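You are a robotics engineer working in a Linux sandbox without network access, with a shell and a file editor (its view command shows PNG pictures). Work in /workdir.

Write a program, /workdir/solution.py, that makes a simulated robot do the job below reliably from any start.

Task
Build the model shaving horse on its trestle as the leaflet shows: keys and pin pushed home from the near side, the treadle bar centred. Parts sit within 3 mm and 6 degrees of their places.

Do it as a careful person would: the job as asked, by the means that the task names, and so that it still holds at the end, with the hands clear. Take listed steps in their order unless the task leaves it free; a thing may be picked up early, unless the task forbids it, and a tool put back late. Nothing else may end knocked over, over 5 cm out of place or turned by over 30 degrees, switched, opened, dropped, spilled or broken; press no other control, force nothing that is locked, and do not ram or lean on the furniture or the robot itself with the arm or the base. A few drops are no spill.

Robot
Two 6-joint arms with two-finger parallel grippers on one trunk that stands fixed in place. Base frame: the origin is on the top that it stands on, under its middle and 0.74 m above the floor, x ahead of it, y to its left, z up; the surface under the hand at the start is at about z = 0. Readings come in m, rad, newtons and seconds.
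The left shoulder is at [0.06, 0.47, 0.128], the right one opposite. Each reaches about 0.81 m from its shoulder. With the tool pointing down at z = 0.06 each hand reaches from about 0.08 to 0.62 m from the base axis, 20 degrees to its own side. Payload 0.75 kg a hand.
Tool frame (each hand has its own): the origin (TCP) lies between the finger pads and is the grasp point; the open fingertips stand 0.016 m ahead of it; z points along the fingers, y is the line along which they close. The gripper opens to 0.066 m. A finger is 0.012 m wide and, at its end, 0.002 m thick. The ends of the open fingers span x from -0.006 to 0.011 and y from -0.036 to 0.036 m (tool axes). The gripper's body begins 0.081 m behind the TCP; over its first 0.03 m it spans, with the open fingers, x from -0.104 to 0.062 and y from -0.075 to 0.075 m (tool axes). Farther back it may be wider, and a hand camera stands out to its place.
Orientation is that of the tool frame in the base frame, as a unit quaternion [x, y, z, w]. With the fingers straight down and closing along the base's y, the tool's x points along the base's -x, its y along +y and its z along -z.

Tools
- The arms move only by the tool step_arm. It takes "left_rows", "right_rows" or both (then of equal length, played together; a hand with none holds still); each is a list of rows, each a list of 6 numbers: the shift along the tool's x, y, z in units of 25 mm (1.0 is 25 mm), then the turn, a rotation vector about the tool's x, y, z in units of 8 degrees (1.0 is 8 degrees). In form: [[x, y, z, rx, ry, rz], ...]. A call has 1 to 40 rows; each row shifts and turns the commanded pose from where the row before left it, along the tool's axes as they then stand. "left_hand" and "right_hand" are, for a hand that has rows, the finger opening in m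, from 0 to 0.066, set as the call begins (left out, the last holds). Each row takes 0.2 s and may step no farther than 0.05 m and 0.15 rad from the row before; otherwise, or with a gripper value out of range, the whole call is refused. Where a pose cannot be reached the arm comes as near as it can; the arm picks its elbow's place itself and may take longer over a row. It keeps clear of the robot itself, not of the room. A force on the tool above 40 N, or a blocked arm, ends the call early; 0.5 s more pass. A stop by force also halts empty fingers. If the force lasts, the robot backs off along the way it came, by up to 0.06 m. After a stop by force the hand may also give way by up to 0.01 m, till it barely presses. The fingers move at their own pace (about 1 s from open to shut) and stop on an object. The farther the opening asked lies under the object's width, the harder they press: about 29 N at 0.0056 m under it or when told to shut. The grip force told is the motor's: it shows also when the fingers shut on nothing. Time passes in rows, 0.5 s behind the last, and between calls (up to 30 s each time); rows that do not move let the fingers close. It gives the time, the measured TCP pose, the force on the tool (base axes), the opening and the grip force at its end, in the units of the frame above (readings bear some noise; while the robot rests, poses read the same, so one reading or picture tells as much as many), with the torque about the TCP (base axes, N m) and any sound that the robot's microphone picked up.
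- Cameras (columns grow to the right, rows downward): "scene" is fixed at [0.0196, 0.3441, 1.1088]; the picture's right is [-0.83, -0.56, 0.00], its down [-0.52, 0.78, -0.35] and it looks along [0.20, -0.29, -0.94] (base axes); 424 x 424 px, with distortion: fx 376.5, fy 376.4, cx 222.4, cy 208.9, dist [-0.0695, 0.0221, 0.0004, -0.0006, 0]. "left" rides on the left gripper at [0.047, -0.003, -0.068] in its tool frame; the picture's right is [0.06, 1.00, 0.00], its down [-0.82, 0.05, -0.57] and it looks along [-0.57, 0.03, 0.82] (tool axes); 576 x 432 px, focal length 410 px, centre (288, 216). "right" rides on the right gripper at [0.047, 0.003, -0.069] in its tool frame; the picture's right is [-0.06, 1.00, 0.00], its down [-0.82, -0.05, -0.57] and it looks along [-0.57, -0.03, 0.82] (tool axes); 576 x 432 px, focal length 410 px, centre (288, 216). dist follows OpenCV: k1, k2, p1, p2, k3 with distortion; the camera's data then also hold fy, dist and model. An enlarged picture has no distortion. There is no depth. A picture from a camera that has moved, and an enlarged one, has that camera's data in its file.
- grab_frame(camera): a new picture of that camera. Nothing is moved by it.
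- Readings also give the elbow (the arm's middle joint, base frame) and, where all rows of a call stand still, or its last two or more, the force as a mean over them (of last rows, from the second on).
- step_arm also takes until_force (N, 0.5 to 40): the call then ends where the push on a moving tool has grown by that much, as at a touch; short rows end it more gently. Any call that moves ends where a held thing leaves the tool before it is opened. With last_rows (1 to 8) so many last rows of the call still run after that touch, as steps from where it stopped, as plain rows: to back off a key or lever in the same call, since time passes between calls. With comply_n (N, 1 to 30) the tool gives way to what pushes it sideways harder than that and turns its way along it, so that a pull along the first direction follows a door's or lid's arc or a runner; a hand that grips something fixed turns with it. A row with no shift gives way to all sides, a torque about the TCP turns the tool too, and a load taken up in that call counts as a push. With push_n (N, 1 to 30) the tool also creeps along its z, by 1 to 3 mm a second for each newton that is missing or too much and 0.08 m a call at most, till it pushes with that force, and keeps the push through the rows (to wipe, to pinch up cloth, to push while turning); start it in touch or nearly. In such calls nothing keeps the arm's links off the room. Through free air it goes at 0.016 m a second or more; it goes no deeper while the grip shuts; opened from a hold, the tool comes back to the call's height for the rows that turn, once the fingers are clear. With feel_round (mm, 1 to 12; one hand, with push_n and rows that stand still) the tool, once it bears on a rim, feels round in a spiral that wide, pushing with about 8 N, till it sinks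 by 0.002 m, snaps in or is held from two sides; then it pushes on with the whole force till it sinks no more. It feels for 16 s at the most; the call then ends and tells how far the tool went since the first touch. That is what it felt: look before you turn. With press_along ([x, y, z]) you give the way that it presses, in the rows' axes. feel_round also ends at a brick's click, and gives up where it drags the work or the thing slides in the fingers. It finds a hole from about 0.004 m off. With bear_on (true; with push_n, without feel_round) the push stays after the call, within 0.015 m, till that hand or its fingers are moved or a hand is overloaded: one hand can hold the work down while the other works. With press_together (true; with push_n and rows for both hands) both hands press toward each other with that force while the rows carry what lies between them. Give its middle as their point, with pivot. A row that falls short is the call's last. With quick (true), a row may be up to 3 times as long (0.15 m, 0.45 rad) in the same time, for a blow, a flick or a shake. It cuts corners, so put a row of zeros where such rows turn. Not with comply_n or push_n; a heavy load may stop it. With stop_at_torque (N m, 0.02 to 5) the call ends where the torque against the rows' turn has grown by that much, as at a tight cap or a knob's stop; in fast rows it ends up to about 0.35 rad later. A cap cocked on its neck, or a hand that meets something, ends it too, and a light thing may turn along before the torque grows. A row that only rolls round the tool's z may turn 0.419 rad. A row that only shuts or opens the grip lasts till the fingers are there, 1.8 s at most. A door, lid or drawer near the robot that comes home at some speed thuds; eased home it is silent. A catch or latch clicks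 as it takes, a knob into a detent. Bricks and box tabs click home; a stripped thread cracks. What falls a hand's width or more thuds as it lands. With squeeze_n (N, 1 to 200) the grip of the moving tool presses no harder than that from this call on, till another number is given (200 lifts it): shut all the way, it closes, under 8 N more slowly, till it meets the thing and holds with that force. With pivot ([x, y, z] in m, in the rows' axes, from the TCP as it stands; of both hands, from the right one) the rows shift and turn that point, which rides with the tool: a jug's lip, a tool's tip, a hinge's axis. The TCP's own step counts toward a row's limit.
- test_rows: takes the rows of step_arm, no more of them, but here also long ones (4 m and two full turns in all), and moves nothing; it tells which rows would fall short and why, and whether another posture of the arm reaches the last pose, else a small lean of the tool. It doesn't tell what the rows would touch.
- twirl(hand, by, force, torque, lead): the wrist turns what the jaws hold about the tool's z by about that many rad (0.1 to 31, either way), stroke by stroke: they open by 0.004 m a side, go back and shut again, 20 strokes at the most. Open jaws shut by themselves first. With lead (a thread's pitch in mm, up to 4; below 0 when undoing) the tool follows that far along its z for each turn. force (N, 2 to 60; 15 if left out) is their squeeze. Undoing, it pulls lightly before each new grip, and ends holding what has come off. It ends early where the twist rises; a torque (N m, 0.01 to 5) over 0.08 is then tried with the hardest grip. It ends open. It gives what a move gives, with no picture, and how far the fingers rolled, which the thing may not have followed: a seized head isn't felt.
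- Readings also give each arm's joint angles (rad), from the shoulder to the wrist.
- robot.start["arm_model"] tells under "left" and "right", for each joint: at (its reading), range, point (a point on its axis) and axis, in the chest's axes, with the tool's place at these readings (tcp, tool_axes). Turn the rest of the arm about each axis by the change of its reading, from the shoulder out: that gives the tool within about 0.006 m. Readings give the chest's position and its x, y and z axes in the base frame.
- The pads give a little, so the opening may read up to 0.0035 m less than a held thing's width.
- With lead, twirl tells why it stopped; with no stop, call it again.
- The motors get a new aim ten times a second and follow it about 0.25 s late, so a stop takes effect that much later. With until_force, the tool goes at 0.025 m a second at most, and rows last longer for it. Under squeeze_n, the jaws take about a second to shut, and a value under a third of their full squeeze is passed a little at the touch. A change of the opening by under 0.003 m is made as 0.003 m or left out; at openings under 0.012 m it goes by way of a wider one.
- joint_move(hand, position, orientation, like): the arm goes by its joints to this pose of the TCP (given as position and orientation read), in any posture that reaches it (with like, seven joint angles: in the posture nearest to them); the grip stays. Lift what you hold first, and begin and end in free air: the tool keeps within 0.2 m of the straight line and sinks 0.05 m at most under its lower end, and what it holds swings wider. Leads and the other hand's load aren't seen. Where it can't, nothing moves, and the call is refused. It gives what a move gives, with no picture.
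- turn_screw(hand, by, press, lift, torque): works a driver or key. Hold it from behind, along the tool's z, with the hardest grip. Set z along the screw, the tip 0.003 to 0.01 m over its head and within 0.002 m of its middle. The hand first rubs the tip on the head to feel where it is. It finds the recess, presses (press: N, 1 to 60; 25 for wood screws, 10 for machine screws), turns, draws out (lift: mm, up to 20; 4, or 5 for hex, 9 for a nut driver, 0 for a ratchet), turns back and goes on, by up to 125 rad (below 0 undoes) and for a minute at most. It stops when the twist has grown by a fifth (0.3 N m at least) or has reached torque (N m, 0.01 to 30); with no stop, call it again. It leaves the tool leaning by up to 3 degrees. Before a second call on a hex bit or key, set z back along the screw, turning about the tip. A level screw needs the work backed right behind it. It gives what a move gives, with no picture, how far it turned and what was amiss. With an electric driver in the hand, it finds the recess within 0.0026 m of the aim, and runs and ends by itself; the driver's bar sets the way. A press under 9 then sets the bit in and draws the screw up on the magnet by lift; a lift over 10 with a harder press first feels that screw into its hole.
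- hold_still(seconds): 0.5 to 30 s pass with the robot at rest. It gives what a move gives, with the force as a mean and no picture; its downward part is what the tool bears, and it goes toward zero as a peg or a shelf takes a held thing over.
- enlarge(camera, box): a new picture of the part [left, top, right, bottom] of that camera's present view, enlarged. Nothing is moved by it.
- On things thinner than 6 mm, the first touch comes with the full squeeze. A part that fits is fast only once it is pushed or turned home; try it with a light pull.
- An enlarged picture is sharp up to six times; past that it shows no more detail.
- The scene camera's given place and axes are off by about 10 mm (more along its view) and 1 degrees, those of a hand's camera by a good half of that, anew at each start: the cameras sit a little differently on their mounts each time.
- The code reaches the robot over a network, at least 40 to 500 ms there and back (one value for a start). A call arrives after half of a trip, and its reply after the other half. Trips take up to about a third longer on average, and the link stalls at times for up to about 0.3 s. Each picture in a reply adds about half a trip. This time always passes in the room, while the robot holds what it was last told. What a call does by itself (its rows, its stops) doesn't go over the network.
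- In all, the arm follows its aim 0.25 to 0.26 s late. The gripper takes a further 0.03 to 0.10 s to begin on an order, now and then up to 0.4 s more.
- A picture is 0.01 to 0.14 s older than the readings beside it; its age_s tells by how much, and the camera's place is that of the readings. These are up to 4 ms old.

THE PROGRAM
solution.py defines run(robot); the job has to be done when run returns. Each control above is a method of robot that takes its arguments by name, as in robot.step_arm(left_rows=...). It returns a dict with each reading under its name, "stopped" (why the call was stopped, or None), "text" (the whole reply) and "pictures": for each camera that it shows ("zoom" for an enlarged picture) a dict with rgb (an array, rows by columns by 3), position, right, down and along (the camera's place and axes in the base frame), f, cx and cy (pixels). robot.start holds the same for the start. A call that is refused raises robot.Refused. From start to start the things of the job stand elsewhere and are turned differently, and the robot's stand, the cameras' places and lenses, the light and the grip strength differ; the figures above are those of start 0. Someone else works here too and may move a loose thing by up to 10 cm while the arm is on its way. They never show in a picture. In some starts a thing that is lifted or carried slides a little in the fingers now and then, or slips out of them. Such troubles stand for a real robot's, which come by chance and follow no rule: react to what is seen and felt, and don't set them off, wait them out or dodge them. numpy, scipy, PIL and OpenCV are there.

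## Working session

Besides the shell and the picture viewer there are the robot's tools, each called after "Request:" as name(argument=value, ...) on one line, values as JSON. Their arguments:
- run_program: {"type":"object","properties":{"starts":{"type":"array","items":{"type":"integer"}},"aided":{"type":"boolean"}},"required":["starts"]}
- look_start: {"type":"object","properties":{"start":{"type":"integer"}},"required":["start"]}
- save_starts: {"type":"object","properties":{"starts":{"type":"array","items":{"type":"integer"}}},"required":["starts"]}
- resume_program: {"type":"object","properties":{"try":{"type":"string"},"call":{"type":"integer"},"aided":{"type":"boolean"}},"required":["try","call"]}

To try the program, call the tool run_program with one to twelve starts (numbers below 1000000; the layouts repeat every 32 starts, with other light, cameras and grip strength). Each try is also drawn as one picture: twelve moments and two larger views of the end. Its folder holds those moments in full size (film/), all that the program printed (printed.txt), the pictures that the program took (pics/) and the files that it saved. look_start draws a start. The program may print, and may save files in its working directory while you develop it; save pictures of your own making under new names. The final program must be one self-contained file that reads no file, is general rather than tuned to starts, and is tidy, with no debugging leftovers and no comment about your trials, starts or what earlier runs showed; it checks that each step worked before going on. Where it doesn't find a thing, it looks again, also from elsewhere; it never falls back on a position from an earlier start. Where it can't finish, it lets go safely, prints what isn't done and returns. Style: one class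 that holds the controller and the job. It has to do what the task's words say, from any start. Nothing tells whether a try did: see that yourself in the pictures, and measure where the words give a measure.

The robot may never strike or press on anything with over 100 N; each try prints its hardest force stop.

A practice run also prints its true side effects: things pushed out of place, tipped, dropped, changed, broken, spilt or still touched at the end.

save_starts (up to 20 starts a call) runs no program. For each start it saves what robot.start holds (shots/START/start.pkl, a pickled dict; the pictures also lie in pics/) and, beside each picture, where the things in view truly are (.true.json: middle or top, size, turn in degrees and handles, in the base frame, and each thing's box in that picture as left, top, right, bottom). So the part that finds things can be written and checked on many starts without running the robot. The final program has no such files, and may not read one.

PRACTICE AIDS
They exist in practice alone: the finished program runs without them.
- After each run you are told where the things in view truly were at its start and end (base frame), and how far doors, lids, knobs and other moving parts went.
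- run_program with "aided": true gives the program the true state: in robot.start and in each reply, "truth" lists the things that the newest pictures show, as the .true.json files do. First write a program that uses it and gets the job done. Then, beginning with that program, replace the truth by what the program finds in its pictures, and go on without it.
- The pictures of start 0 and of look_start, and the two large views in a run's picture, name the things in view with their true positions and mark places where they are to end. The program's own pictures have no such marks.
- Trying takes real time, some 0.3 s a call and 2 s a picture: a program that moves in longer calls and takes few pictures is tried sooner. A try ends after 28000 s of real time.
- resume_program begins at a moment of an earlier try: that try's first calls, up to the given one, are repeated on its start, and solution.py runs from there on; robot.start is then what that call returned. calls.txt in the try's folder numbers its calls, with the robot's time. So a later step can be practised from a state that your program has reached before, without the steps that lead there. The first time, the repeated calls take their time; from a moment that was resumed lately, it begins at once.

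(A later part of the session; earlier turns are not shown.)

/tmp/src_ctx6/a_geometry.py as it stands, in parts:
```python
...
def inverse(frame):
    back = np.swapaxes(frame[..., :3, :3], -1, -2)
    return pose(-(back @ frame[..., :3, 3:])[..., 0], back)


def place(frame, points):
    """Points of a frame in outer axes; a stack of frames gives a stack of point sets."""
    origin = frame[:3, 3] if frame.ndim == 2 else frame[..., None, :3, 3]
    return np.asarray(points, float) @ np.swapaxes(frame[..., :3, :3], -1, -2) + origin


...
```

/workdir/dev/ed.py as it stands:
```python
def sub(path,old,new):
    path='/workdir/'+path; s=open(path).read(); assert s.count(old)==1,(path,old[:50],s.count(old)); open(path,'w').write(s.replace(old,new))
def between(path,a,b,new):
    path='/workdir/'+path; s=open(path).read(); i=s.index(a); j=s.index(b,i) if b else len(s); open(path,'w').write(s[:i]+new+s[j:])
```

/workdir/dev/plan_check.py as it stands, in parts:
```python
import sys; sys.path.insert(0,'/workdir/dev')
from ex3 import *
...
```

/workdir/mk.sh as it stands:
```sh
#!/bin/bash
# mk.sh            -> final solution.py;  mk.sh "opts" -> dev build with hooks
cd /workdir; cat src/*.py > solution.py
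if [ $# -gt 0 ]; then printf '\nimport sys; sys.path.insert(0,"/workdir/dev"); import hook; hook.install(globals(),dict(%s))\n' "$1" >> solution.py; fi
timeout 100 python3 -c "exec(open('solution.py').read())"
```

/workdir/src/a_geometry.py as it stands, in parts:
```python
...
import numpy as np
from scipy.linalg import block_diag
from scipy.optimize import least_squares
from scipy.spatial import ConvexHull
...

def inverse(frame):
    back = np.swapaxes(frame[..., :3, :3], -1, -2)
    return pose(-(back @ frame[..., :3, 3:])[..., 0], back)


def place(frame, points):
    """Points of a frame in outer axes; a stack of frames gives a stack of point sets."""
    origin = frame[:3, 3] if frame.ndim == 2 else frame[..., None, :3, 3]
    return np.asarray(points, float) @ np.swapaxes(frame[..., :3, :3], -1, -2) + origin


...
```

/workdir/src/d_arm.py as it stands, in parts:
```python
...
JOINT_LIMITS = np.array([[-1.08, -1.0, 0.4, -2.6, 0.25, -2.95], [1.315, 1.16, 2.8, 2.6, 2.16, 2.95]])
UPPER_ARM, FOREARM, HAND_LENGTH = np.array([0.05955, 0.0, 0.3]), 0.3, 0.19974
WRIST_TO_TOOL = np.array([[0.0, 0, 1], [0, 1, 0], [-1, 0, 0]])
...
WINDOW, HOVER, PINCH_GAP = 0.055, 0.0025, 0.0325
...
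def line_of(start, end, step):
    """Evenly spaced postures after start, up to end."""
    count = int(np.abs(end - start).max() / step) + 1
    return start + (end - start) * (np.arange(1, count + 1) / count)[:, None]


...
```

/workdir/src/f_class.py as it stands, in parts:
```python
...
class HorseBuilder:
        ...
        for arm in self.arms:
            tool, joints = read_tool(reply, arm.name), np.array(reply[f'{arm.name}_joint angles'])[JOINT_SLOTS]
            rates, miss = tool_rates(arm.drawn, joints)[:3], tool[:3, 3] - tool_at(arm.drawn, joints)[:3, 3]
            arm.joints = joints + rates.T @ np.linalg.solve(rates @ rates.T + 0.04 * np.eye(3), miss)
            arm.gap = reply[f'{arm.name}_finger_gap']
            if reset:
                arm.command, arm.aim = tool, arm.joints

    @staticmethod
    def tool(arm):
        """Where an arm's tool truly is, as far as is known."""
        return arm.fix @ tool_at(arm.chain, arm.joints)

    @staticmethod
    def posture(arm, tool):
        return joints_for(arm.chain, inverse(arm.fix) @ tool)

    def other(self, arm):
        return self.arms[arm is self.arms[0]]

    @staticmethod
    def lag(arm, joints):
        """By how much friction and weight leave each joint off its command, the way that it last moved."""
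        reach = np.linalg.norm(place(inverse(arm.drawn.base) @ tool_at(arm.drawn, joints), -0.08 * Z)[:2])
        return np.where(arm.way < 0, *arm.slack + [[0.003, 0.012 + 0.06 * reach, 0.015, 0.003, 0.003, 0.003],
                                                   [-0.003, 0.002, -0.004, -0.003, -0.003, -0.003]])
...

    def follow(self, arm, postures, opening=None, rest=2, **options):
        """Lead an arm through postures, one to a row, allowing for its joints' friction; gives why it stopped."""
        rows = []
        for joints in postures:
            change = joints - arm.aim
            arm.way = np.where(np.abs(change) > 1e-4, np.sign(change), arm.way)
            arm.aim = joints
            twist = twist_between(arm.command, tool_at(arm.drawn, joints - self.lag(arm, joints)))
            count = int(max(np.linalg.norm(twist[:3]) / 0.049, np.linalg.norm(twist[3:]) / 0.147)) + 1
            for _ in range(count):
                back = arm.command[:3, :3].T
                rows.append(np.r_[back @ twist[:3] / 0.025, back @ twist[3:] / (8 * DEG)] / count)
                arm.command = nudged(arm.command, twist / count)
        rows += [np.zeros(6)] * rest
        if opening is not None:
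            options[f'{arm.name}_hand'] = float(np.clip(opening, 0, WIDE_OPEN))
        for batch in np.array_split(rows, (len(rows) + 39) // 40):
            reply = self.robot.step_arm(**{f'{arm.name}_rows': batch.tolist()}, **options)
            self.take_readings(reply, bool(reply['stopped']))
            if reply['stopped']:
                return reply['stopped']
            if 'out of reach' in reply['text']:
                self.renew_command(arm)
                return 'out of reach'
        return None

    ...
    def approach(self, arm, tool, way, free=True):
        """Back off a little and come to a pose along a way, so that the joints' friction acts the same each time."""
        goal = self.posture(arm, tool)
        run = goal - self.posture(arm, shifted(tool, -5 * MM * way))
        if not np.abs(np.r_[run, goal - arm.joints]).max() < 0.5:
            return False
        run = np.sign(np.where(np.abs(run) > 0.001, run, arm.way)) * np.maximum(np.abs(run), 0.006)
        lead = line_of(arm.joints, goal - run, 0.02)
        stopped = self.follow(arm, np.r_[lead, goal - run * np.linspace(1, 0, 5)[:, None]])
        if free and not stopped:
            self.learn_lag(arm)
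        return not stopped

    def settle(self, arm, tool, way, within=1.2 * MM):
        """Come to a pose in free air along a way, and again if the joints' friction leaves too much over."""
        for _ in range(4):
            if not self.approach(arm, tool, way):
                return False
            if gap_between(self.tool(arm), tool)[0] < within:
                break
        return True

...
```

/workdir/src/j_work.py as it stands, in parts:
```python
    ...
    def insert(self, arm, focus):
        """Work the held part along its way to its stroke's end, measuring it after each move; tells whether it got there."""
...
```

```bash
cd /workdir && cat dev/ed.py && cat > /tmp/e.py <<'E'
import sys; sys.path.insert(0,'/workdir/dev')
from ed import *
between('a_geometry','def inverse(frame):','def place(','')
sub('a_geometry',"from scipy.linalg import block_diag\n","from numpy.linalg import inv as inverse\nfrom scipy.linalg import block_diag\n")
between('f_class','    @staticmethod\n    def learn_lag','    def follow(','''    @staticmethod
    def learn_lag(arm, start):
        """Take what an arm in free air lacks of its aim, coming from a posture, as a lesson about its joints' friction."""
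        miss = np.clip(arm.joints - arm.aim, -0.02, 0.02)
        telling = ((arm.joints - start) * arm.way > 0.0015) | (miss * arm.way < 0)
        miss *= np.clip(np.abs(miss) / 0.006, 0.5, 0.9) * telling
        arm.slack = np.clip(arm.slack + miss * [arm.way < 0, arm.way > 0], -0.03, 0.03)
        arm.aim = arm.aim + miss

''')
between('f_class','        run = np.sign(np.where(np.abs(run)','    def settle(','''        run = np.sign(np.where(np.abs(run) > 0.001, run, arm.way)) * np.maximum(np.abs(run), RUN_UP)
        for postures in (line_of(arm.joints, goal - run, 0.02), goal - run * np.linspace(0.75, 0, 4)[:, None]):
            start = arm.joints
            if self.follow(arm, postures):
                return False
            if free:
                self.learn_lag(arm, start)
        return True

''')
sub('f_class',"        self.learn_lag(arm)\n        return True\n\n    def park","        self.learn_lag(arm, ([ends[0]] + path)[-2])\n        return True\n\n    def park")
sub('d_arm',"UPPER_ARM, FOREARM,","RUN_UP = np.array([0.006, 0.008, 0.007, 0.008, 0.008, 0.008])\nUPPER_ARM, FOREARM,")
E
python /tmp/e.py; grep -n "np.linalg.inv\|inverse(" src/[a-d]*.py src/g*.py | cut -c1-170; cat src/g_survey.py
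```

```text
def sub(path,old,new):
    path='/workdir/'+path; s=open(path).read(); assert s.count(old)==1,(path,old[:50],s.count(old)); open(path,'w').write(s.replace(old,new))
def between(path,a,b,new):
    path='/workdir/'+path; s=open(path).read(); i=s.index(a); j=s.index(b,i) if b else len(s); open(path,'w').write(s[:i]+new+s[j:])
src/a_geometry.py:52:def inverse(frame):
src/a_geometry.py:207:    back = inverse(frame)
src/c_vision.py:51:    sight = place(inverse(frame), eye) - model.points
src/c_vision.py:170:            covariance = np.linalg.inv(information)
src/d_arm.py:53:    tool = inverse(chain.base) @ tool @ inverse(chain.flange)
src/d_arm.py:104:    return Record(back=inverse(frame @ pose((low + high) / 2)), half=(high - low) / 2, skin=skin)
src/g_survey.py:9:        arm.mount = inverse(tool) @ arm.mount
src/g_survey.py:15:        seen = inverse(result.frames[0]) @ view.frame
src/g_survey.py:18:                      weights=np.linalg.cholesky(np.linalg.inv(result.covariances[0] + noise)).T)
src/g_survey.py:59:            if kind.name in holder.kind.holds and np.all(np.abs(place(inverse(holder.frame), point)[:2])
src/g_survey.py:220:            facing = int(place(inverse(frames[0]), view.frame[:3, 3])[1] > 0)

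    # ------------------------------------------------------------ getting to know the arms and the room

    def find_mount(self, arm, views):
        """Measure where a camera sits from the open fingers, which are all that stays put in its pictures."""
        view = changed(views[0], tone=np.mean([each.tone for each in views], 0), frame=arm.mount, blockers=[], balls=None)
        model, loose = fingers(WIDE_OPEN), lens_freedom(view, 5 * MM, 0.6 * DEG)
        tool = best_fit([view], [body(model, np.eye(4), loose)], reach=16, tries=150).frames[0]
        arm.mount = inverse(tool) @ arm.mount

    def sight_trestle(self, view, frame, tries):
        """Measure where a view's camera is with regard to the trestle, which is near a pose; tells how well."""
        loose = lens_freedom(view, 10 * MM, 2.5 * DEG)
        result = best_fit([view], [body(TRESTLE.model, frame, loose)], reach=12, tries=tries)
        seen = inverse(result.frames[0]) @ view.frame
        noise = np.diag([0.7 * MM] * 3 + [0.2 * DEG] * 3) ** 2
        return Record(view=view, camera=seen, hits=result.hits.sum(), share=result.shares[0],
                      weights=np.linalg.cholesky(np.linalg.inv(result.covariances[0] + noise)).T)

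    def calibrate(self, sightings):
        """Fit both arms' small errors, and the trestle's place, to where the cameras were seen to be."""
        spreads = np.repeat([3 * MM, 1.5 * DEG, 1.5 * DEG, 1.5 * DEG, 3 * MM, 2 * DEG], 3)
        start = self.trestle.frame

        def misses(values):
            self.trestle.frame = nudged(start, np.array([*values[:2] * 0.05, 0, 0, 0, values[2] * 0.2]))
            parts = [values]
            for arm, errors in zip(self.arms, values[3:].reshape(2, -1) * spreads):
                arm.chain = changed(arm.drawn, base=nudged(arm.drawn.base, errors[:6]), offsets=errors[6:12],
                                    flange=nudged(at(x=3.3), errors[12:]))
                own = [each for each in sightings if each.view.arm is arm]
                if own:
                    cameras = tool_at(arm.chain, np.array([each.view.joints for each in own])) @ arm.mount
                    twists = twist_between(cameras, self.trestle.frame @ np.array([each.camera for each in own]))
                    parts += [each.weights @ twist for each, twist in zip(own, twists)]
            return np.concatenate(parts)

        return misses(least_squares(misses, np.zeros(39), loss='soft_l1', f_scale=2, max_nfev=30).x)[39:]

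    def find_walls(self, views):
        """Take the walls to stand where the table is last seen."""
        for view in views:
            ground = ground_points(view)
            on_table = ~grown(stuff_shares(view, view.arm.table)['table'] < 0.8, 4)
            ground = ground[grown(on_table, 4) & (np.linalg.norm(ground - view.frame[:3, 3], axis=2) < 0.65)]
            if len(ground) > 1000:
                self.walls = np.maximum(self.walls, np.percentile(ground[:, :2], 99.9, axis=0))

    def solids(self, without=()):
        """The models and poses of the things that stand about or are held."""
        loads = [(arm.load, self.tool(arm) @ arm.grip) for arm in self.arms if arm.load]
        return ([(thing.kind.model, thing.frame) for thing in self.standing(without)]
                + [(thing.kind.model, frame) for thing, frame in loads if not any(thing is each for each in without)])

    def resting_poses(self, kind, point):
        """The ways in which a thing can rest at a point, on the table or on a holder that stands there."""
        height = 0.0
        for holder in self.standing():
            if kind.name in holder.kind.holds and np.all(np.abs(place(inverse(holder.frame), point)[:2])
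                                                    < holder.kind.model.corners.max(0)[:2] + 10 * MM):
                height = holder.kind.floor
        return [shifted(rest, np.r_[point[:2], height]) for rest in kind.rests]

    def clearest(self, thing, views, frame, count):
        """The numbers of the views that show most of a thing at a pose."""
        others = self.solids([thing])
        sizes = [len(visible_edges(view, thing.kind.model, frame, others).local) for view in views]
        return [k for k in np.argsort(sizes)[::-1][:count] if sizes[k] >= 0.4 * max(sizes)]

    def identify(self, thing, views, frame):
        """Fit a thing, and the poses of it that look alike, to some views."""
        model, others = thing.kind.model, self.solids([thing])
        views = [changed(view, freedoms=[lens_freedom(view, 1 * MM, 0.15 * DEG)]) for view in views]
        best = None
        for tilt, tries in ((2 * DEG, 3), (15 * DEG, 10)):
            for alike in thing.kind.alike:
                start = frame @ alike
                loose = resting_freedom(model, start, 3 * MM, 4 * DEG, 1 * MM + 0.5 * tilt * model.radius, tilt)
                result = best_fit(views, [body(model, start, loose)], others, 6, tries)
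                if best is None or result.merit > best.merit * (1 + tilt):
                    best = result
            if best.shares[0] > 0.62 or model.radius > 0.07:
                break
        return best

    def signs(self, views, without=(), walls=None):
        limits = np.array([NEAR_RIGHT_CORNER, self.walls - 2 * MM if walls is None else walls])
        return [evidence(view, self.solids(without), limits) for view in views]

    def find_leaflet(self, views):
        frame = cover_colour(views, self.signs(views, walls=(9, 9)), LEAFLET.model, self.random)
        frame = frame if frame[0, 1] > 0 else frame @ HALF_TURN
        loose = resting_freedom(LEAFLET.model, frame, 6 * MM, 1.5 * DEG)
        self.things[1].frame = best_fit(views, [body(LEAFLET.model, frame, loose)], self.solids(), tries=6).frames[0]

    def learn_arms(self, views, close_views):
        """Calibrate both arms against the trestle, which is known only roughly; tells whether that worked."""
        ways = [self.trestle.frame @ way for way in TRESTLE.alike]
        trials = [[self.sight_trestle(view, frame, 14) for view in close_views] for frame in ways]
        best = np.argmax([sum(each.hits * each.share ** 2 for each in trial) for trial in trials])
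        self.trestle.frame, sightings = ways[best], trials[best]
        for tries in (10, 3, 0):
            sightings = [each for each in sightings if each.share > 0.7 and each.hits > 150]
            while sightings:
                misses = np.linalg.norm(self.calibrate(sightings).reshape(-1, 6), axis=1)
                if misses.max() < 5:
                    break
                del sightings[misses.argmax()]
            if tries:
                sightings = [self.sight_trestle(self.placed(view), self.trestle.frame, tries) for view in views + close_views]
        return all(sum(each.view.arm is arm for each in sightings) >= 4 for arm in self.arms)

    def find(self, thing, views):
        """Search views for a thing whose place is not known; tells whether it was found."""
        kind, guesses = thing.kind, []
        signs = self.signs(views, [thing])
        if kind is LEVER:
            guesses += [(1.0, holder.frame @ at(x, 0, 8)) for holder in self.standing() if holder.kind is BLOCK for x in (-60, 60)]
        for view, sign in zip(views, signs):
            for point in patches_of(view, sign, kind) if view.frame[2, 2] < -0.85 else ():
                guesses += [best_outline(view, sign, kind.model, frame, kind.model.radius)
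                            for frame in self.resting_poses(kind, point)]
        best, tried = 0.2, []
        for score, frame in sorted(guesses, key=lambda guess: -guess[0]):
            if score < 0.1 or len(tried) == 5 or any(gap_between(frame, other)[0] < 5 * MM for other in tried):
                continue
            tried.append(frame)
            chosen = self.clearest(thing, views, frame, 3)
            result = self.identify(thing, [views[k] for k in chosen], frame)
            merit = result.shares[0] * agreement([(views[k], signs[k]) for k in chosen], kind.model, result.frames[0])
            if merit > best:
                best, thing.frame = merit, result.frames[0]
        return best > 0.2

    def survey(self, arm, places):
        """Views straight down on some places of the table."""
        return [self.look(arm) for x, y in places if self.watch(arm, np.array([x, y, 0]), 80 * DEG, 0.42)]

    def tour(self, scatter=0.0):
        """Views of the whole table."""
        views = []
        for arm in self.arms:
            places = np.multiply(SURVEY_PLACES, [1, -arm.side]) + self.random.normal(0, scatter, (len(SURVEY_PLACES), 2))
            views += self.survey(arm, places)
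            self.park(arm)
        return views

    def explore(self):
        """Get to know the cameras, the arms, the room and the kit; tells whether the trestle was found."""
        for action, arm in itertools.product((self.renew_command, self.park), self.arms):
            action(arm)
        for attempt in range(3):
            views = self.tour(0.03 * attempt)
            for arm in self.arms:
                own = [view for view in views if view.arm is arm]
                self.find_mount(arm, own)
                arm.table = table_colour(own)
            views = [self.placed(view) for view in views]
            self.trestle.frame = cover_colour(views, self.signs(views, [self.trestle]), TRESTLE.model, self.random)
            close_views = []
            for arm in self.arms:
                for dip, distance, swing, roll, aside in TRESTLE_VIEWS:
                    point = place(self.trestle.frame, TRESTLE.model.middle) - arm.side * aside * Y
                    if self.watch(arm, point, dip * DEG, distance, [swing * DEG], roll * DEG):
                        close_views.append(self.look(arm))
                self.park(arm)
            if self.learn_arms(views, close_views):
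                views = [self.placed(view) for view in views + close_views]
                self.find_walls(views)
                self.find_leaflet(views)
                for thing in self.things[2:]:
                    self.find(thing, views)
                self.unexplored = []
                return True
        return False

    def nearest_arm(self, point):
        return self.arms[int(point[1] < 0)]

    def search(self, thing):
        """Look for a thing round where it was, and then all over the table; tells whether it was found."""
        last, thing.frame, thing.state = thing.frame, None, 'loose'
        if last is not None:
            arm = self.nearest_arm(last[:3, 3])
            self.park(self.other(arm))
            if self.find(thing, self.survey(arm, last[:2, 3] + [[0, 0.04], [0, -0.04]])):
                return True
            self.park(arm)
        return any(self.find(thing, self.tour(scatter)) for scatter in (0.03, 0.06))

    def inspect(self, thing):
        """Measure a loose part from close by and see which way round it is; tells whether it is still there."""
        kind = thing.kind
        middle = place(thing.frame, kind.model.middle)
        arm = self.nearest_arm(middle)
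        self.park(self.other(arm))
        if not self.watch(arm, middle, 65 * DEG, 0.2 + kind.model.radius, subject=thing):
            return True
        view = self.look(arm, middle, 1.3 * kind.model.radius + 20 * MM)
        results = sorted((self.locate(thing, view, thing.frame @ alike) for alike in kind.alike), key=lambda each: -each.merit)
        if not results[0].there:
            return False
        thing.frame = results[0].frames[0]
        if kind.mark and (kind is not KEY or results[1].merit > 0.7 * results[0].merit):
            self.read_mark(arm, thing)
        return True

    def read_mark(self, arm, thing):
        """See which way round a part is: a key by its taper, a tenon by the side on which its hole is countersunk."""
        kind, mark = thing.kind, at(*thing.kind.mark[0])
        point, axis = (thing.frame @ mark)[:3, 3], thing.frame[:3, :3] @ kind.mark[1]
        swing = np.arctan2(axis[1], axis[0]) - self.heading(arm, point)
        if not self.watch(arm, point, (30 if abs(axis[2]) < 0.7 else 70) * DEG, 0.19, [swing, swing + np.pi], subject=thing):
            return
        view, frames = self.look(arm, point, 30 * MM), thing.frame @ np.array(kind.alike)
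        results = [best_fit([view], [body(kind.model, frame, freedom(point, 3 * MM, 1.5 * DEG))], self.solids([thing]), 24, 6)
                   for frame in frames]
        best = np.argmax([result.merit for result in results])
        if kind is not KEY:
            facing = int(place(inverse(frames[0]), view.frame[:3, 3])[1] > 0)
            face = results[best].frames[0] @ mark @ at(y=-7 if best == facing else 7)
            best = facing if mouth_excess(view, face) > 1.7 * MM else 1 - facing
        thing.frame = frames[best]Traceback (most recent call last):
  File "/tmp/e.py", line 3, in <module>
    between('a_geometry','def inverse(frame):','def place(','')
    ~~~~~~~^^^^^^^^^^^^^^^^^^^^^^^^^^^^^^^^^^^^^^^^^^^^^^^^^^^^
  File "/workdir/dev/ed.py", line 4, in between
    path='/workdir/'+path; s=open(path).read(); i=s.index(a); j=s.index(b,i) if b else len(s); open(path,'w').write(s[:i]+new+s[j:])
                             ~~~~^^^^^^
FileNotFoundError: [Errno 2] No such file or directory: '/workdir/a_geometry'
```

```bash
cd /workdir && cat > dev/ed.py <<'E'
import os
def _p(path): return '/workdir/'+path if '/' in path or '.' in path else f'/workdir/src/{path}.py'
def sub(path,old,new):
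    path=_p(path); s=open(path).read(); assert s.count(old)==1,(path,old[:50],s.count(old)); open(path,'w').write(s.replace(old,new))
def between(path,a,b,new):
    path=_p(path); s=open(path).read(); i=s.index(a); j=s.index(b,i) if b else len(s); open(path,'w').write(s[:i]+new+s[j:])
E
cat >> /tmp/e.py <<'E'
sub('j_work',"goal = max(depth - stride, -beyond","goal = max(depth - stride * np.clip(2 - astray / HOVER, 0.35, 1),\n                           -beyond")
E
python /tmp/e.py; sed -i 's/np\.linalg\.inv(/inverse(/g' src/*.py; rm -f /tmp/stop; ./mk.sh "state='/workdir/runs/029_start3/state782.pkl',n0=782" && echo ok
```

```text
ok
```

Request:
resume_program(try="029_start3", call=782, aided=true)

```text
start 3: the program ran to its end; ended at 2022 s after 246 calls; force stops 0; side effects: none; picture: runs/030_start3/film.png
truly, at the start (base frame, m): model trestle middle [0.342, 0.025, 0.064], turned -84.0 degrees; cherry riser middle [0.474, 0.131, 0.045], turned 76.0 degrees; cherry riser middle [0.615, 0.489, 0.045], turned -120.0 degrees; slotted bridge middle [0.362, 0.381, 0.01], turned -96.0 degrees; walnut horse head middle [0.466, -0.236, 0.011], turned 19.0 degrees; brass pivot pin middle [0.346, -0.236, 0.016], turned -91.0 degrees; walnut treadle bar middle [0.348, -0.278, 0.016], turned -91.0 degrees; tapered walnut key middle [0.347, -0.32, 0.017], turned -91.0 degrees; tapered walnut key middle [0.187, -0.346, 0.005], turned 54.0 degrees; tapered walnut key middle [0.455, -0.497, 0.005], turned 89.0 degrees; cherry seat board middle [0.454, -0.371, 0.007], turned -137.0 degrees; green leather seat pad middle [0.232, 0.323, 0.008], turned -16.0 degrees; pin rest middle [0.347, -0.32, 0.007], turned -91.0 degrees; leaflet middle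 [0.637, -0.144, 0.133], turned -91.0 degrees; slotted block middle [0.447, 0.37, 0.012], turned -90.0 degrees
truly, at the end (base frame, m): model trestle middle [0.345, 0.025, 0.064], turned -84.0 degrees; cherry riser middle [0.329, 0.179, 0.136], turned -84.0 degrees; cherry riser middle [0.335, 0.119, 0.136], turned -84.0 degrees; slotted bridge middle [0.337, 0.094, 0.147], turned -84.0 degrees; maple lever middle [0.341, 0.057, 0.116], turned -84.0 degrees; walnut horse head middle [0.466, -0.236, 0.011], turned 19.0 degrees; brass pivot pin middle [0.135, 0.032, 0.006], turned -100.0 degrees; walnut treadle bar middle [0.291, 0.049, 0.042], turned 99.0 degrees; tapered walnut key middle [0.317, 0.177, 0.164], turned -84.0 degrees; tapered walnut key middle [0.335, 0.118, 0.162], turned -83.0 degrees; tapered walnut key middle [0.521, 0.487, 0.005], turned 157.0 degrees; cherry seat board middle [0.456, -0.433, 0.007], turned -127.0 degrees; green leather seat pad middle [0.232, 0.323, 0.008], turned -16.0 degrees; pin rest middle [0.346, -0.322, 0.007], turned -91.0 degrees; slotted block middle [0.446, 0.37, 0.012], turned -90.0 degrees; paint carton middle [0.319, -0.655, 0.01], turned -86.0 degrees
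truly, parts that move: tan card box inner wall turns from 90 (shut) to 0 (open) degrees: -0 at the start, -0 to -0 on the way, -0 at the end
Not in place: treadle bar, head, key, seat, pad.
```

```bash
cd /workdir && ./lg 030 0 9999 | grep -v "build" | cut -c1-140 | head -150; ./tr 030 | head -5
```

```text
783 === checkpoint 783 treadle bar
783 > inspect treadle bar:loose@[34.8 -27.8 1.6]
786 locate #1 sh 0.88 col 0.66 m 104 d [-0.1 -0.6 0.1][-0. -0. 0.] arm [0. 0.6 -2.1][0. 0.4 0.1] 
786 < inspect 
786 plan treadle bar:loose@[34.8 -27.8 1.6] R cost 8.1 at [0. 54. 10.5] z [-0. -0. -1.] w 9 side 1 end 42 
786 > pick R treadle bar:loose@[34.8 -27.8 1.6]
789 locate #2 sh 0.92 col 0.30 m 47 d [0.5 -0.8 -0.][0. 0. -0.1] arm [-0.5 0.8 0.4][0.1 0. -0.1] 
791 approach R left [0.4 -0. 0.5][-0.1 0.2 -0.1] 
792 glide R by [0.2 -0. -19.5] left [0.5 0.4 1.7][0.1 -0.1 0.2] 
793 locate #3 sh 0.91 col 0.60 m 79 d [-0.1 -0. 0.][-0. -0. 0.1] arm [0.1 0. -1.5][0. 0. -0.] 
795 approach R left [-0.2 -1. -0.7][0.1 -0. -0.4] 
797 approach R left [0.1 0.5 0.4][-0.1 0. 0.1] 
799 squeeze gap 7.9 
800 glide R by [0. 0. 40.] left [-0.6 -1.1 -2.6][-0.4 0.5 -0.] 
801 fit_grip sh 0.90 gap 7.9 [1.1 0.4 -0.5][0.1 0.8 0.7]#4 
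801 < pick (8s)
803 look_on eye [13.9 8. 6.6] (8s)
804 fit_camera L sh 0.79 [-0.9 2.3 0.7][-0.7 -0.6 0.9] 
805 > insert R
807 fit_camera False R #5 sh 0.00 [0. 0. 0.][0. 0. 0.] 
807 A #6 sh 0.82/0.88 [70. 36.][0. 223.] arm [-0. 0.2 -0.3][-0. 0.1 0.1] 
807 depth 81.5 off [3.3 -0. 7.2] ang [-0.5 -0.9 1.2] 
809 approach R left [1. -1. -0.2][-0.3 0.3 0.1] 
811 approach R left [-1.1 0.4 1.3][-0.2 0.3 -0.1] 
813 approach R left [0. 0.2 0.7][0.1 0.1 -0.] 
815 A #7 sh 0.83/0.91 [82. 41.][0. 223.] arm [-0. 0.5 0.7][-0. -0.1 0.2] 
815 depth 69.5 off [-0.4 0. 0.1] ang [0.3 -0.3 0.3] 
816 glide R by [7.4 0.8 -0.1] left [-0.6 0.3 -0.][-0. 0.1 -0.1] 
818 A #8 sh 0.84/0.90 [81. 42.][0. 223.] arm [0.5 0.5 0.3][0. 0.1 -0.] 
818 depth 60.9 off [-0.8 0. 0.5] ang [0.4 -0.1 0.2] 
819 glide R by [9.1 0.2 -0.1] left [0.5 0.3 -0.6][-0.1 -0.1 -0.1] 
821 fit_grip sh 0.92 gap 7.9 [-0. -0.6 -0.7][-0. 0.7 -0.6]#9 
821 A #10 sh 0.83/0.90 [81. 45.][0. 215.] arm [-0. 0.4 0.3][-0. 0.5 0.2] 
821 depth 52.8 off [-0.8 0. 3.2] ang [0.4 0.4 0.8] 
822 glide R by [6. 0.6 -2.8] left [0.8 -0.7 -0.3][-0.1 0.1 -0.3] 
824 fit_grip sh 0.94 gap 7.9 [0.1 -0.6 -1.1][-0. 1. -0.7]#11 
824 A #12 sh 0.83/0.89 [80. 52.][0. 213.] arm [-0.2 0.1 -0.2][0. -0.4 0.] 
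824 depth 47.4 off [-1.6 0. 2.] ang [1.8 0.1 0.5] 
825 glide R by [5.6 -0.6 -0.3] left [0.7 -0.7 0.][-0. 0.1 -0.4] 
827 fit_grip sh 0.94 gap 7.9 [0.1 -0.9 -1.5][-0. 1.2 -0.9]#13 
827 A #14 sh 0.83/0.87 [84. 59.][0. 214.] arm [-1.1 0.4 -0.4][0. -0.5 -0.6] 
827 depth 43.8 off [-1.8 0. 2.] ang [2. 0.6 -0.1] 
827 < insert (15s)
827 depth 43.8 off [-1.8 0. 2.] ang [2. 0.6 -0.1] 
827 > release R started
831 glide R by [3.8 -19.6 34.6] left [0.6 0.2 -0.3][-0.1 -0. 0.3] 
831 < release 
833 find_depth False #15 sh 0.50 [49. 19.] depth 43.8 
833 A False #16 sh 0.50/0.50 [49. 19.][0. 0.] arm [0. 0. 0.][0. 0. 0.] 
833 fit_camera False R #17 sh 0.00 [0. 0. 0.][0. 0. 0.] 
833 fit_camera L sh 0.72 [-2.1 4.6 -0.3][-0.3 0.2 3.6] 
833 > examine treadle bar:started@[29.5 5.6 4.2]
837 fit_camera L sh 0.73 [-5.4 4.8 -0.2][-0.3 0.3 -0.4] 
837 depth 33.9 off [-0.3 -0. -0.8] ang [2.4 0. -3.3] 
837 find_depth #18 sh 0.69 [67.] depth 33.9 
837 < examine 
837 depth 33.9 off [-0.3 -0. -0.8] ang [2.4 0. -3.3] 
837 check treadle bar:started@[30.4 5.7 4.1] depth 33.9 (7s)
838 === checkpoint 838 treadle bar
838 plan_onward treadle bar:started@[30.4 5.6 4.2] L cost 2.1 at [0. 58.9 -4.9] z [-0.7 -0.4 -0.6] w 9 side 1 end 0 
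838 > pick L treadle bar:started@[30.4 5.6 4.2]
841 fit_camera L sh 0.69 [-2.3 1.6 0.6][0.5 0.7 -1.4] 
843 approach L left [-1.1 -0.5 1.6][-0.6 0.1 -0.1] 
845 approach L left [0.4 -0.4 1.5][-0.1 0. -0.1] 
846 glide L by [-12.8 -9. -10.8] left [1.7 -1.2 1.6][0.2 -0.1 0.2] 
847 fit_camera L #19 sh 0.55 [-0.6 -0.3 -1.8][-1.1 -1.6 1.] 
849 approach L left [-0.5 -0.2 2.2][0.1 -0.2 0.3] 
851 approach L left [-0.2 -0.2 -0.][0.1 0.2 -0.4] 
853 squeeze gap 0.0 
856 glide L by [26.4 17.3 24.6] left [0.9 -0.1 1.8][-0.1 -0. 0.3] 
856 < pick False (11s)
857 === checkpoint 857 treadle bar
857 plan_onward treadle bar:started@[30.4 5.6 4.2] L cost 2.1 at [0. -58.9 4.9] z [-0.7 -0.4 -0.6] w 9 side 1 end 0 
857 > pick L treadle bar:started@[30.4 5.6 4.2]
860 fit_camera L sh 0.66 [-4.7 -0.7 -2.7][0.1 -1.9 -0.6] 
862 approach L left [-0.1 -0.7 -2.][-0.1 -0.1 0.] 
864 approach L left [-1.4 0.8 -0.7][-0. -0. 0.] 
865 glide L by [-14.5 -7.8 -13.] left [0.3 -0.1 0.7][0.1 0. -0.2] 
866 fit_camera L sh 0.60 [0.4 0.3 0.7][0. 0.2 -0.] 
868 approach L left [0.1 0.4 -0.9][0.2 0.2 0.4] 
870 squeeze gap 0.0 
873 glide L by [26.2 17.4 24.7] left [0.3 0.9 -0.1][-0.1 -0. 0.2] 
873 < pick False (8s)
874 === checkpoint 874 treadle bar
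874 plan_onward treadle bar:started@[30.4 5.6 4.2] L cost 2.1 at [0. 58.9 -4.9] z [-0.7 -0.4 -0.6] w 9 side 1 end 0 
874 > pick L treadle bar:started@[30.4 5.6 4.2]
877 fit_camera L sh 0.68 [-4.3 0.8 -2.][0.5 -1.6 -0.9] 
879 approach L left [1.5 -1.3 -1.3][-0.2 -0.2 0.4] 
881 approach L left [-0.2 0.7 -0.1][-0.1 -0.1 -0.2] 
882 glide L by [-13.4 -8. -12.4] left [-0.6 -0.2 1.1][-0.1 -0. 0.] 
883 fit_camera L #20 sh 0.57 [-0. 0.3 0.3][-0.3 -0. 0.2] 
885 approach L left [0.7 -0.2 0.9][0.1 0.1 -0.] 
887 squeeze gap 0.2 
890 glide L by [26.2 17.5 24.6] left [0.7 -0.5 1.][-0.1 -0.3 -0.] 
890 < pick False (9s)
891 === checkpoint 891 treadle bar
891 plan_onward treadle bar:started@[30.4 5.6 4.2] L cost 2.1 at [0. -61.4 -7.4] z [-0.7 -0.4 -0.6] w 9 side 1 end 0 
891 > pick L treadle bar:started@[30.4 5.6 4.2]
894 fit_camera L sh 0.65 [-4.5 1. -1.6][0.8 -1.7 -1.2] 
896 approach L left [1.2 -1. 1.][-0.3 -0.2 0.1] 
898 approach L left [-0. -0.6 -0.3][-0.2 0. -0.2] 
899 glide L by [-13.2 -9.2 -12.7] left [-0.2 0.5 0.9][0. 0.2 0.] 
900 fit_camera L sh 0.60 [0.5 -0.1 0.5][0. 0. -0.1] 
902 approach L left [0.5 0.1 0.4][-0.2 -0.1 0.] 
904 squeeze gap 0.0 
907 glide L by [26.2 17.5 24.6] left [-0. 0.1 -4.2][0.3 -0. 0.3] 
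907 < pick False (8s)
908 === checkpoint 908 treadle bar
908 plan_onward treadle bar:started@[30.4 5.6 4.2] L cost 2.1 at [0. -58.9 4.9] z [-0.7 -0.4 -0.6] w 9 side 1 end 0 
908 > pick L treadle bar:started@[30.4 5.6 4.2]
911 fit_camera L sh 0.64 [-4.2 0.8 -1.7][0.9 -1.7 -1.3] 
913 approach L left [-0.1 -0.1 1.][0. 0.1 -0.1] 
914 glide L by [-13.3 -8.7 -11.3] left [-0.1 -0.1 -0.6][0. 0.1 -0.1] 
915 fit_camera L #21 sh 0.59 [0.2 0.4 0.6][-0.1 0.1 0.2] 
917 approach L left [0. -1.1 0.7][-0. -0.1 0.1] 
919 approach L left [-1. 0.1 0.9][-0.1 0.1 0.] 
921 approach L left [-0.3 -0.2 -0.5][0.1 -0.2 0.1] 
923 squeeze gap 0.0 
926 glide L by [26.5 17.2 24.5] left [-0.6 -0.2 -1.3][0.2 0. -0.1] 
926 < pick False (10s)
927 === checkpoint 927 treadle bar
927 plan_onward treadle bar:started@[30.4 5.6 4.2] L cost 2.1 at [0. -61.4 -7.4] z [-0.7 -0.4 -0.6] w 9 side 1 end 0 
927 > pick L treadle bar:started@[30.4 5.6 4.2]
930 fit_camera L sh 0.64 [-4.7 0.9 -2.][0.8 -1.7 -1.1] 
932 approach L left [-0.3 0.2 -0.8][-0. 0.1 -0.1] 
933 glide L by [-13.5 -8.4 -13.1] left [0.3 0.7 -1.][0.1 0.2 0.2] 
934 fit_camera L sh 0.62 [0.8 0.3 0.7][-0. 0. -0.1] 
936 approach L left [0.7 -0.7 1.9][-0.3 -0.1 0.1] 
938 approach L left [-0. -0.1 -0.2][0.1 -0.2 -0.1] 
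940 squeeze gap 0.0 
943 glide L by [26.3 17.5 24.5] left [0.7 1.5 -1.1][-0.1 0.1 0.3] 
943 < pick False (9s)
944 === checkpoint 944 treadle bar
944 plan_onward treadle bar:started@[30.4 5.6 4.2] L cost 2.1 at [0. 61.4 -7.4] z [-0.7 -0.4 -0.6] w 9 side 1 end 0 
944 > pick L treadle bar:started@[30.4 5.6 4.2]
947 fit_camera L sh 0.65 [-4.3 0.8 -1.8][0.9 -1.7 -1.2] 
949 approach L left [-0.4 0.4 -1.1][-0.1 -0.1 -0.1] 
950 glide L by [-13.6 -8.2 -13.4] left [0.1 -0.1 0.5][0.1 0.1 -0.2] 
951 fit_camera L sh 0.61 [0.4 0.2 0.7][-0.1 0.1 0.1] 
953 approach L left [-0.7 0.3 -0.][-0. -0. -0.1] 
955 squeeze gap 0.2 
958 glide L by [26.3 17.6 24.5] left [0.8 -0.1 0.6][-0.2 -0.5 0.3] 
958 < pick False (8s)
959 === checkpoint 959 treadle bar
959 plan_onward treadle bar:started@[30.4 5.6 4.2] L cost 2.1 at [0. -61.4 7.4] z [-0.7 -0.4 -0.6] w 9 side 1 end 0 
959 > pick L treadle bar:started@[30.4 5.6 4.2]
962 fit_camera L sh 0.65 [-4.3 0.8 -1.7][0.8 -1.7 -1.1] 
964 approach L left [-0.6 -0.1 -0.9][0.2 -0.2 0.3] 
965 glide L by [-13.8 -8.7 -13.2] left [-0.4 0.1 1.][-0.1 0.3 -0.4] 
966 fit_camera L #22 sh 0.59 [0.4 0.3 0.6][-0. -0. -0.] 
783 [345.  25.] -84.0 riser[-155  -1 136]0/0 riser[-95 -0 136]0/1 bridge[-69  0 147]0/1 lever[-34 -0 116]0/0 key[-155 -12 164]0/5 key[-94 -0 162]1/5
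838 [345.  25.] -84.0 riser[-155  0 136]0/0 riser[-95 -0 136]0/1 bridge[-69 -1 147]0/1 lever[-32 -1 116]0/1 bar[-33 -46 41]-180/94 key[-155 -12 164]0/5 key[-94 -0 162]0/5
857 [345.  25.] -84.0 riser[-155  0 136]0/0 riser[-95 -0 136]0/1 bridge[-69 -1 147]0/2 lever[-33 -1 116]0/0 bar[-32 -49 42]-177/93 key[-154 -12 164]0/5 key[-94 -0 162]1/5
874 [345.  25.] -84.0 riser[-155  0 136]0/0 riser[-95 -0 136]0/1 bridge[-69 -1 147]0/2 lever[-32 -1 116]0/1 bar[-31 -51 42]-177/93 key[-154 -12 164]0/5 key[-94 -0 162]1/5
891 [345.  25.] -84.0 riser[-155  0 136]0/0 riser[-95 -0 136]0/1 bridge[-69 -1 147]0/2 lever[-32 -1 116]0/1 bar[-30 -51 42]-177/93 key[-154 -12 164]0/5 key[-94 -0 162]1/5
```

View /workdir/runs/030_start3/film.png

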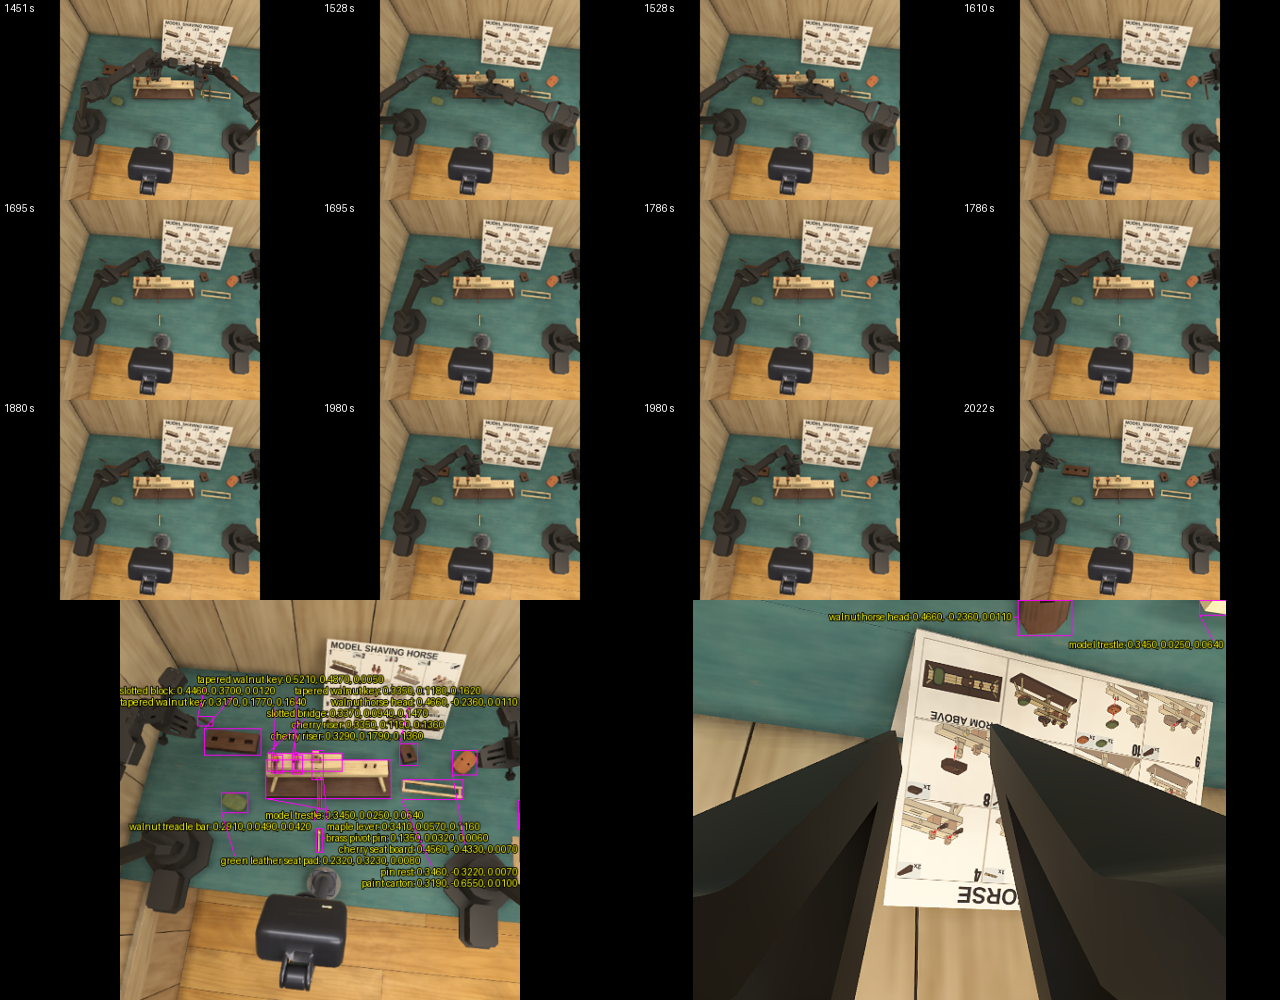

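```bash
cd /workdir && python - <<'E'
import pickle
for r,n in(('029',782),('030',783)):
    for t in pickle.load(open(f'runs/{r}_start3/truth{n}.pkl','rb')):
        if 'pin' in t['name']: print(r,t)
E
grep -E "^(72[5-9]|7[3-7]5|78[0-3]) " runs/029_start3/calls.txt | tr '\n' ';'; echo; grep -E "^(72[5-9]|7[3-7]5|78[0-3]) " runs/030_start3/calls.txt | tr '\n' ';'; ./ov 030 2 14 15 17 18 19 21
```

```text
029 {'name': 'brass pivot pin', 'centre': [0.337, 0.059, 0.146], 'size': [0.014, 0.014, 0.073], 'yaw': -83.0, 'tilt': 89, 'foot_top_z': [0.136, 0.157]}
029 {'name': 'pin rest', 'centre': [0.347, -0.321, 0.007], 'size': [0.2, 0.04, 0.015], 'yaw': -91.0, 'tilt': 0, 'foot_top_z': [0.0, 0.015]}
030 {'name': 'brass pivot pin', 'centre': [0.135, 0.032, 0.006], 'size': [0.014, 0.014, 0.073], 'yaw': -100.0, 'tilt': 94, 'foot_top_z': [-0.005, 0.017]}
030 {'name': 'pin rest', 'centre': [0.347, -0.321, 0.007], 'size': [0.2, 0.04, 0.015], 'yaw': -91.0, 'tilt': 0, 'foot_top_z': [0.0, 0.015]}
725 1450.9 s enlarge;726 1452.5 s hold_still;727 1453.8 s hold_still;728 1458.8 s step_arm;729 1467.0 s step_arm;735 1477.8 s step_arm;745 1509.8 s step_arm;755 1522.1 s step_arm;765 1531.4 s grab_frame;775 1540.6 s enlarge;780 1549.1 s grab_frame;781 1549.4 s enlarge;782 1551.5 s hold_still;783 1558.8 s step_arm;
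725 1450.9 s enlarge;726 1452.5 s hold_still;727 1453.8 s hold_still;728 1458.8 s step_arm;729 1467.0 s step_arm;735 1477.8 s step_arm;745 1509.8 s step_arm;755 1522.1 s step_arm;765 1531.4 s grab_frame;775 1540.6 s enlarge;780 1549.9 s grab_frame;781 1550.2 s enlarge;782 1552.3 s hold_still;783 1553.5 s hold_still;
```

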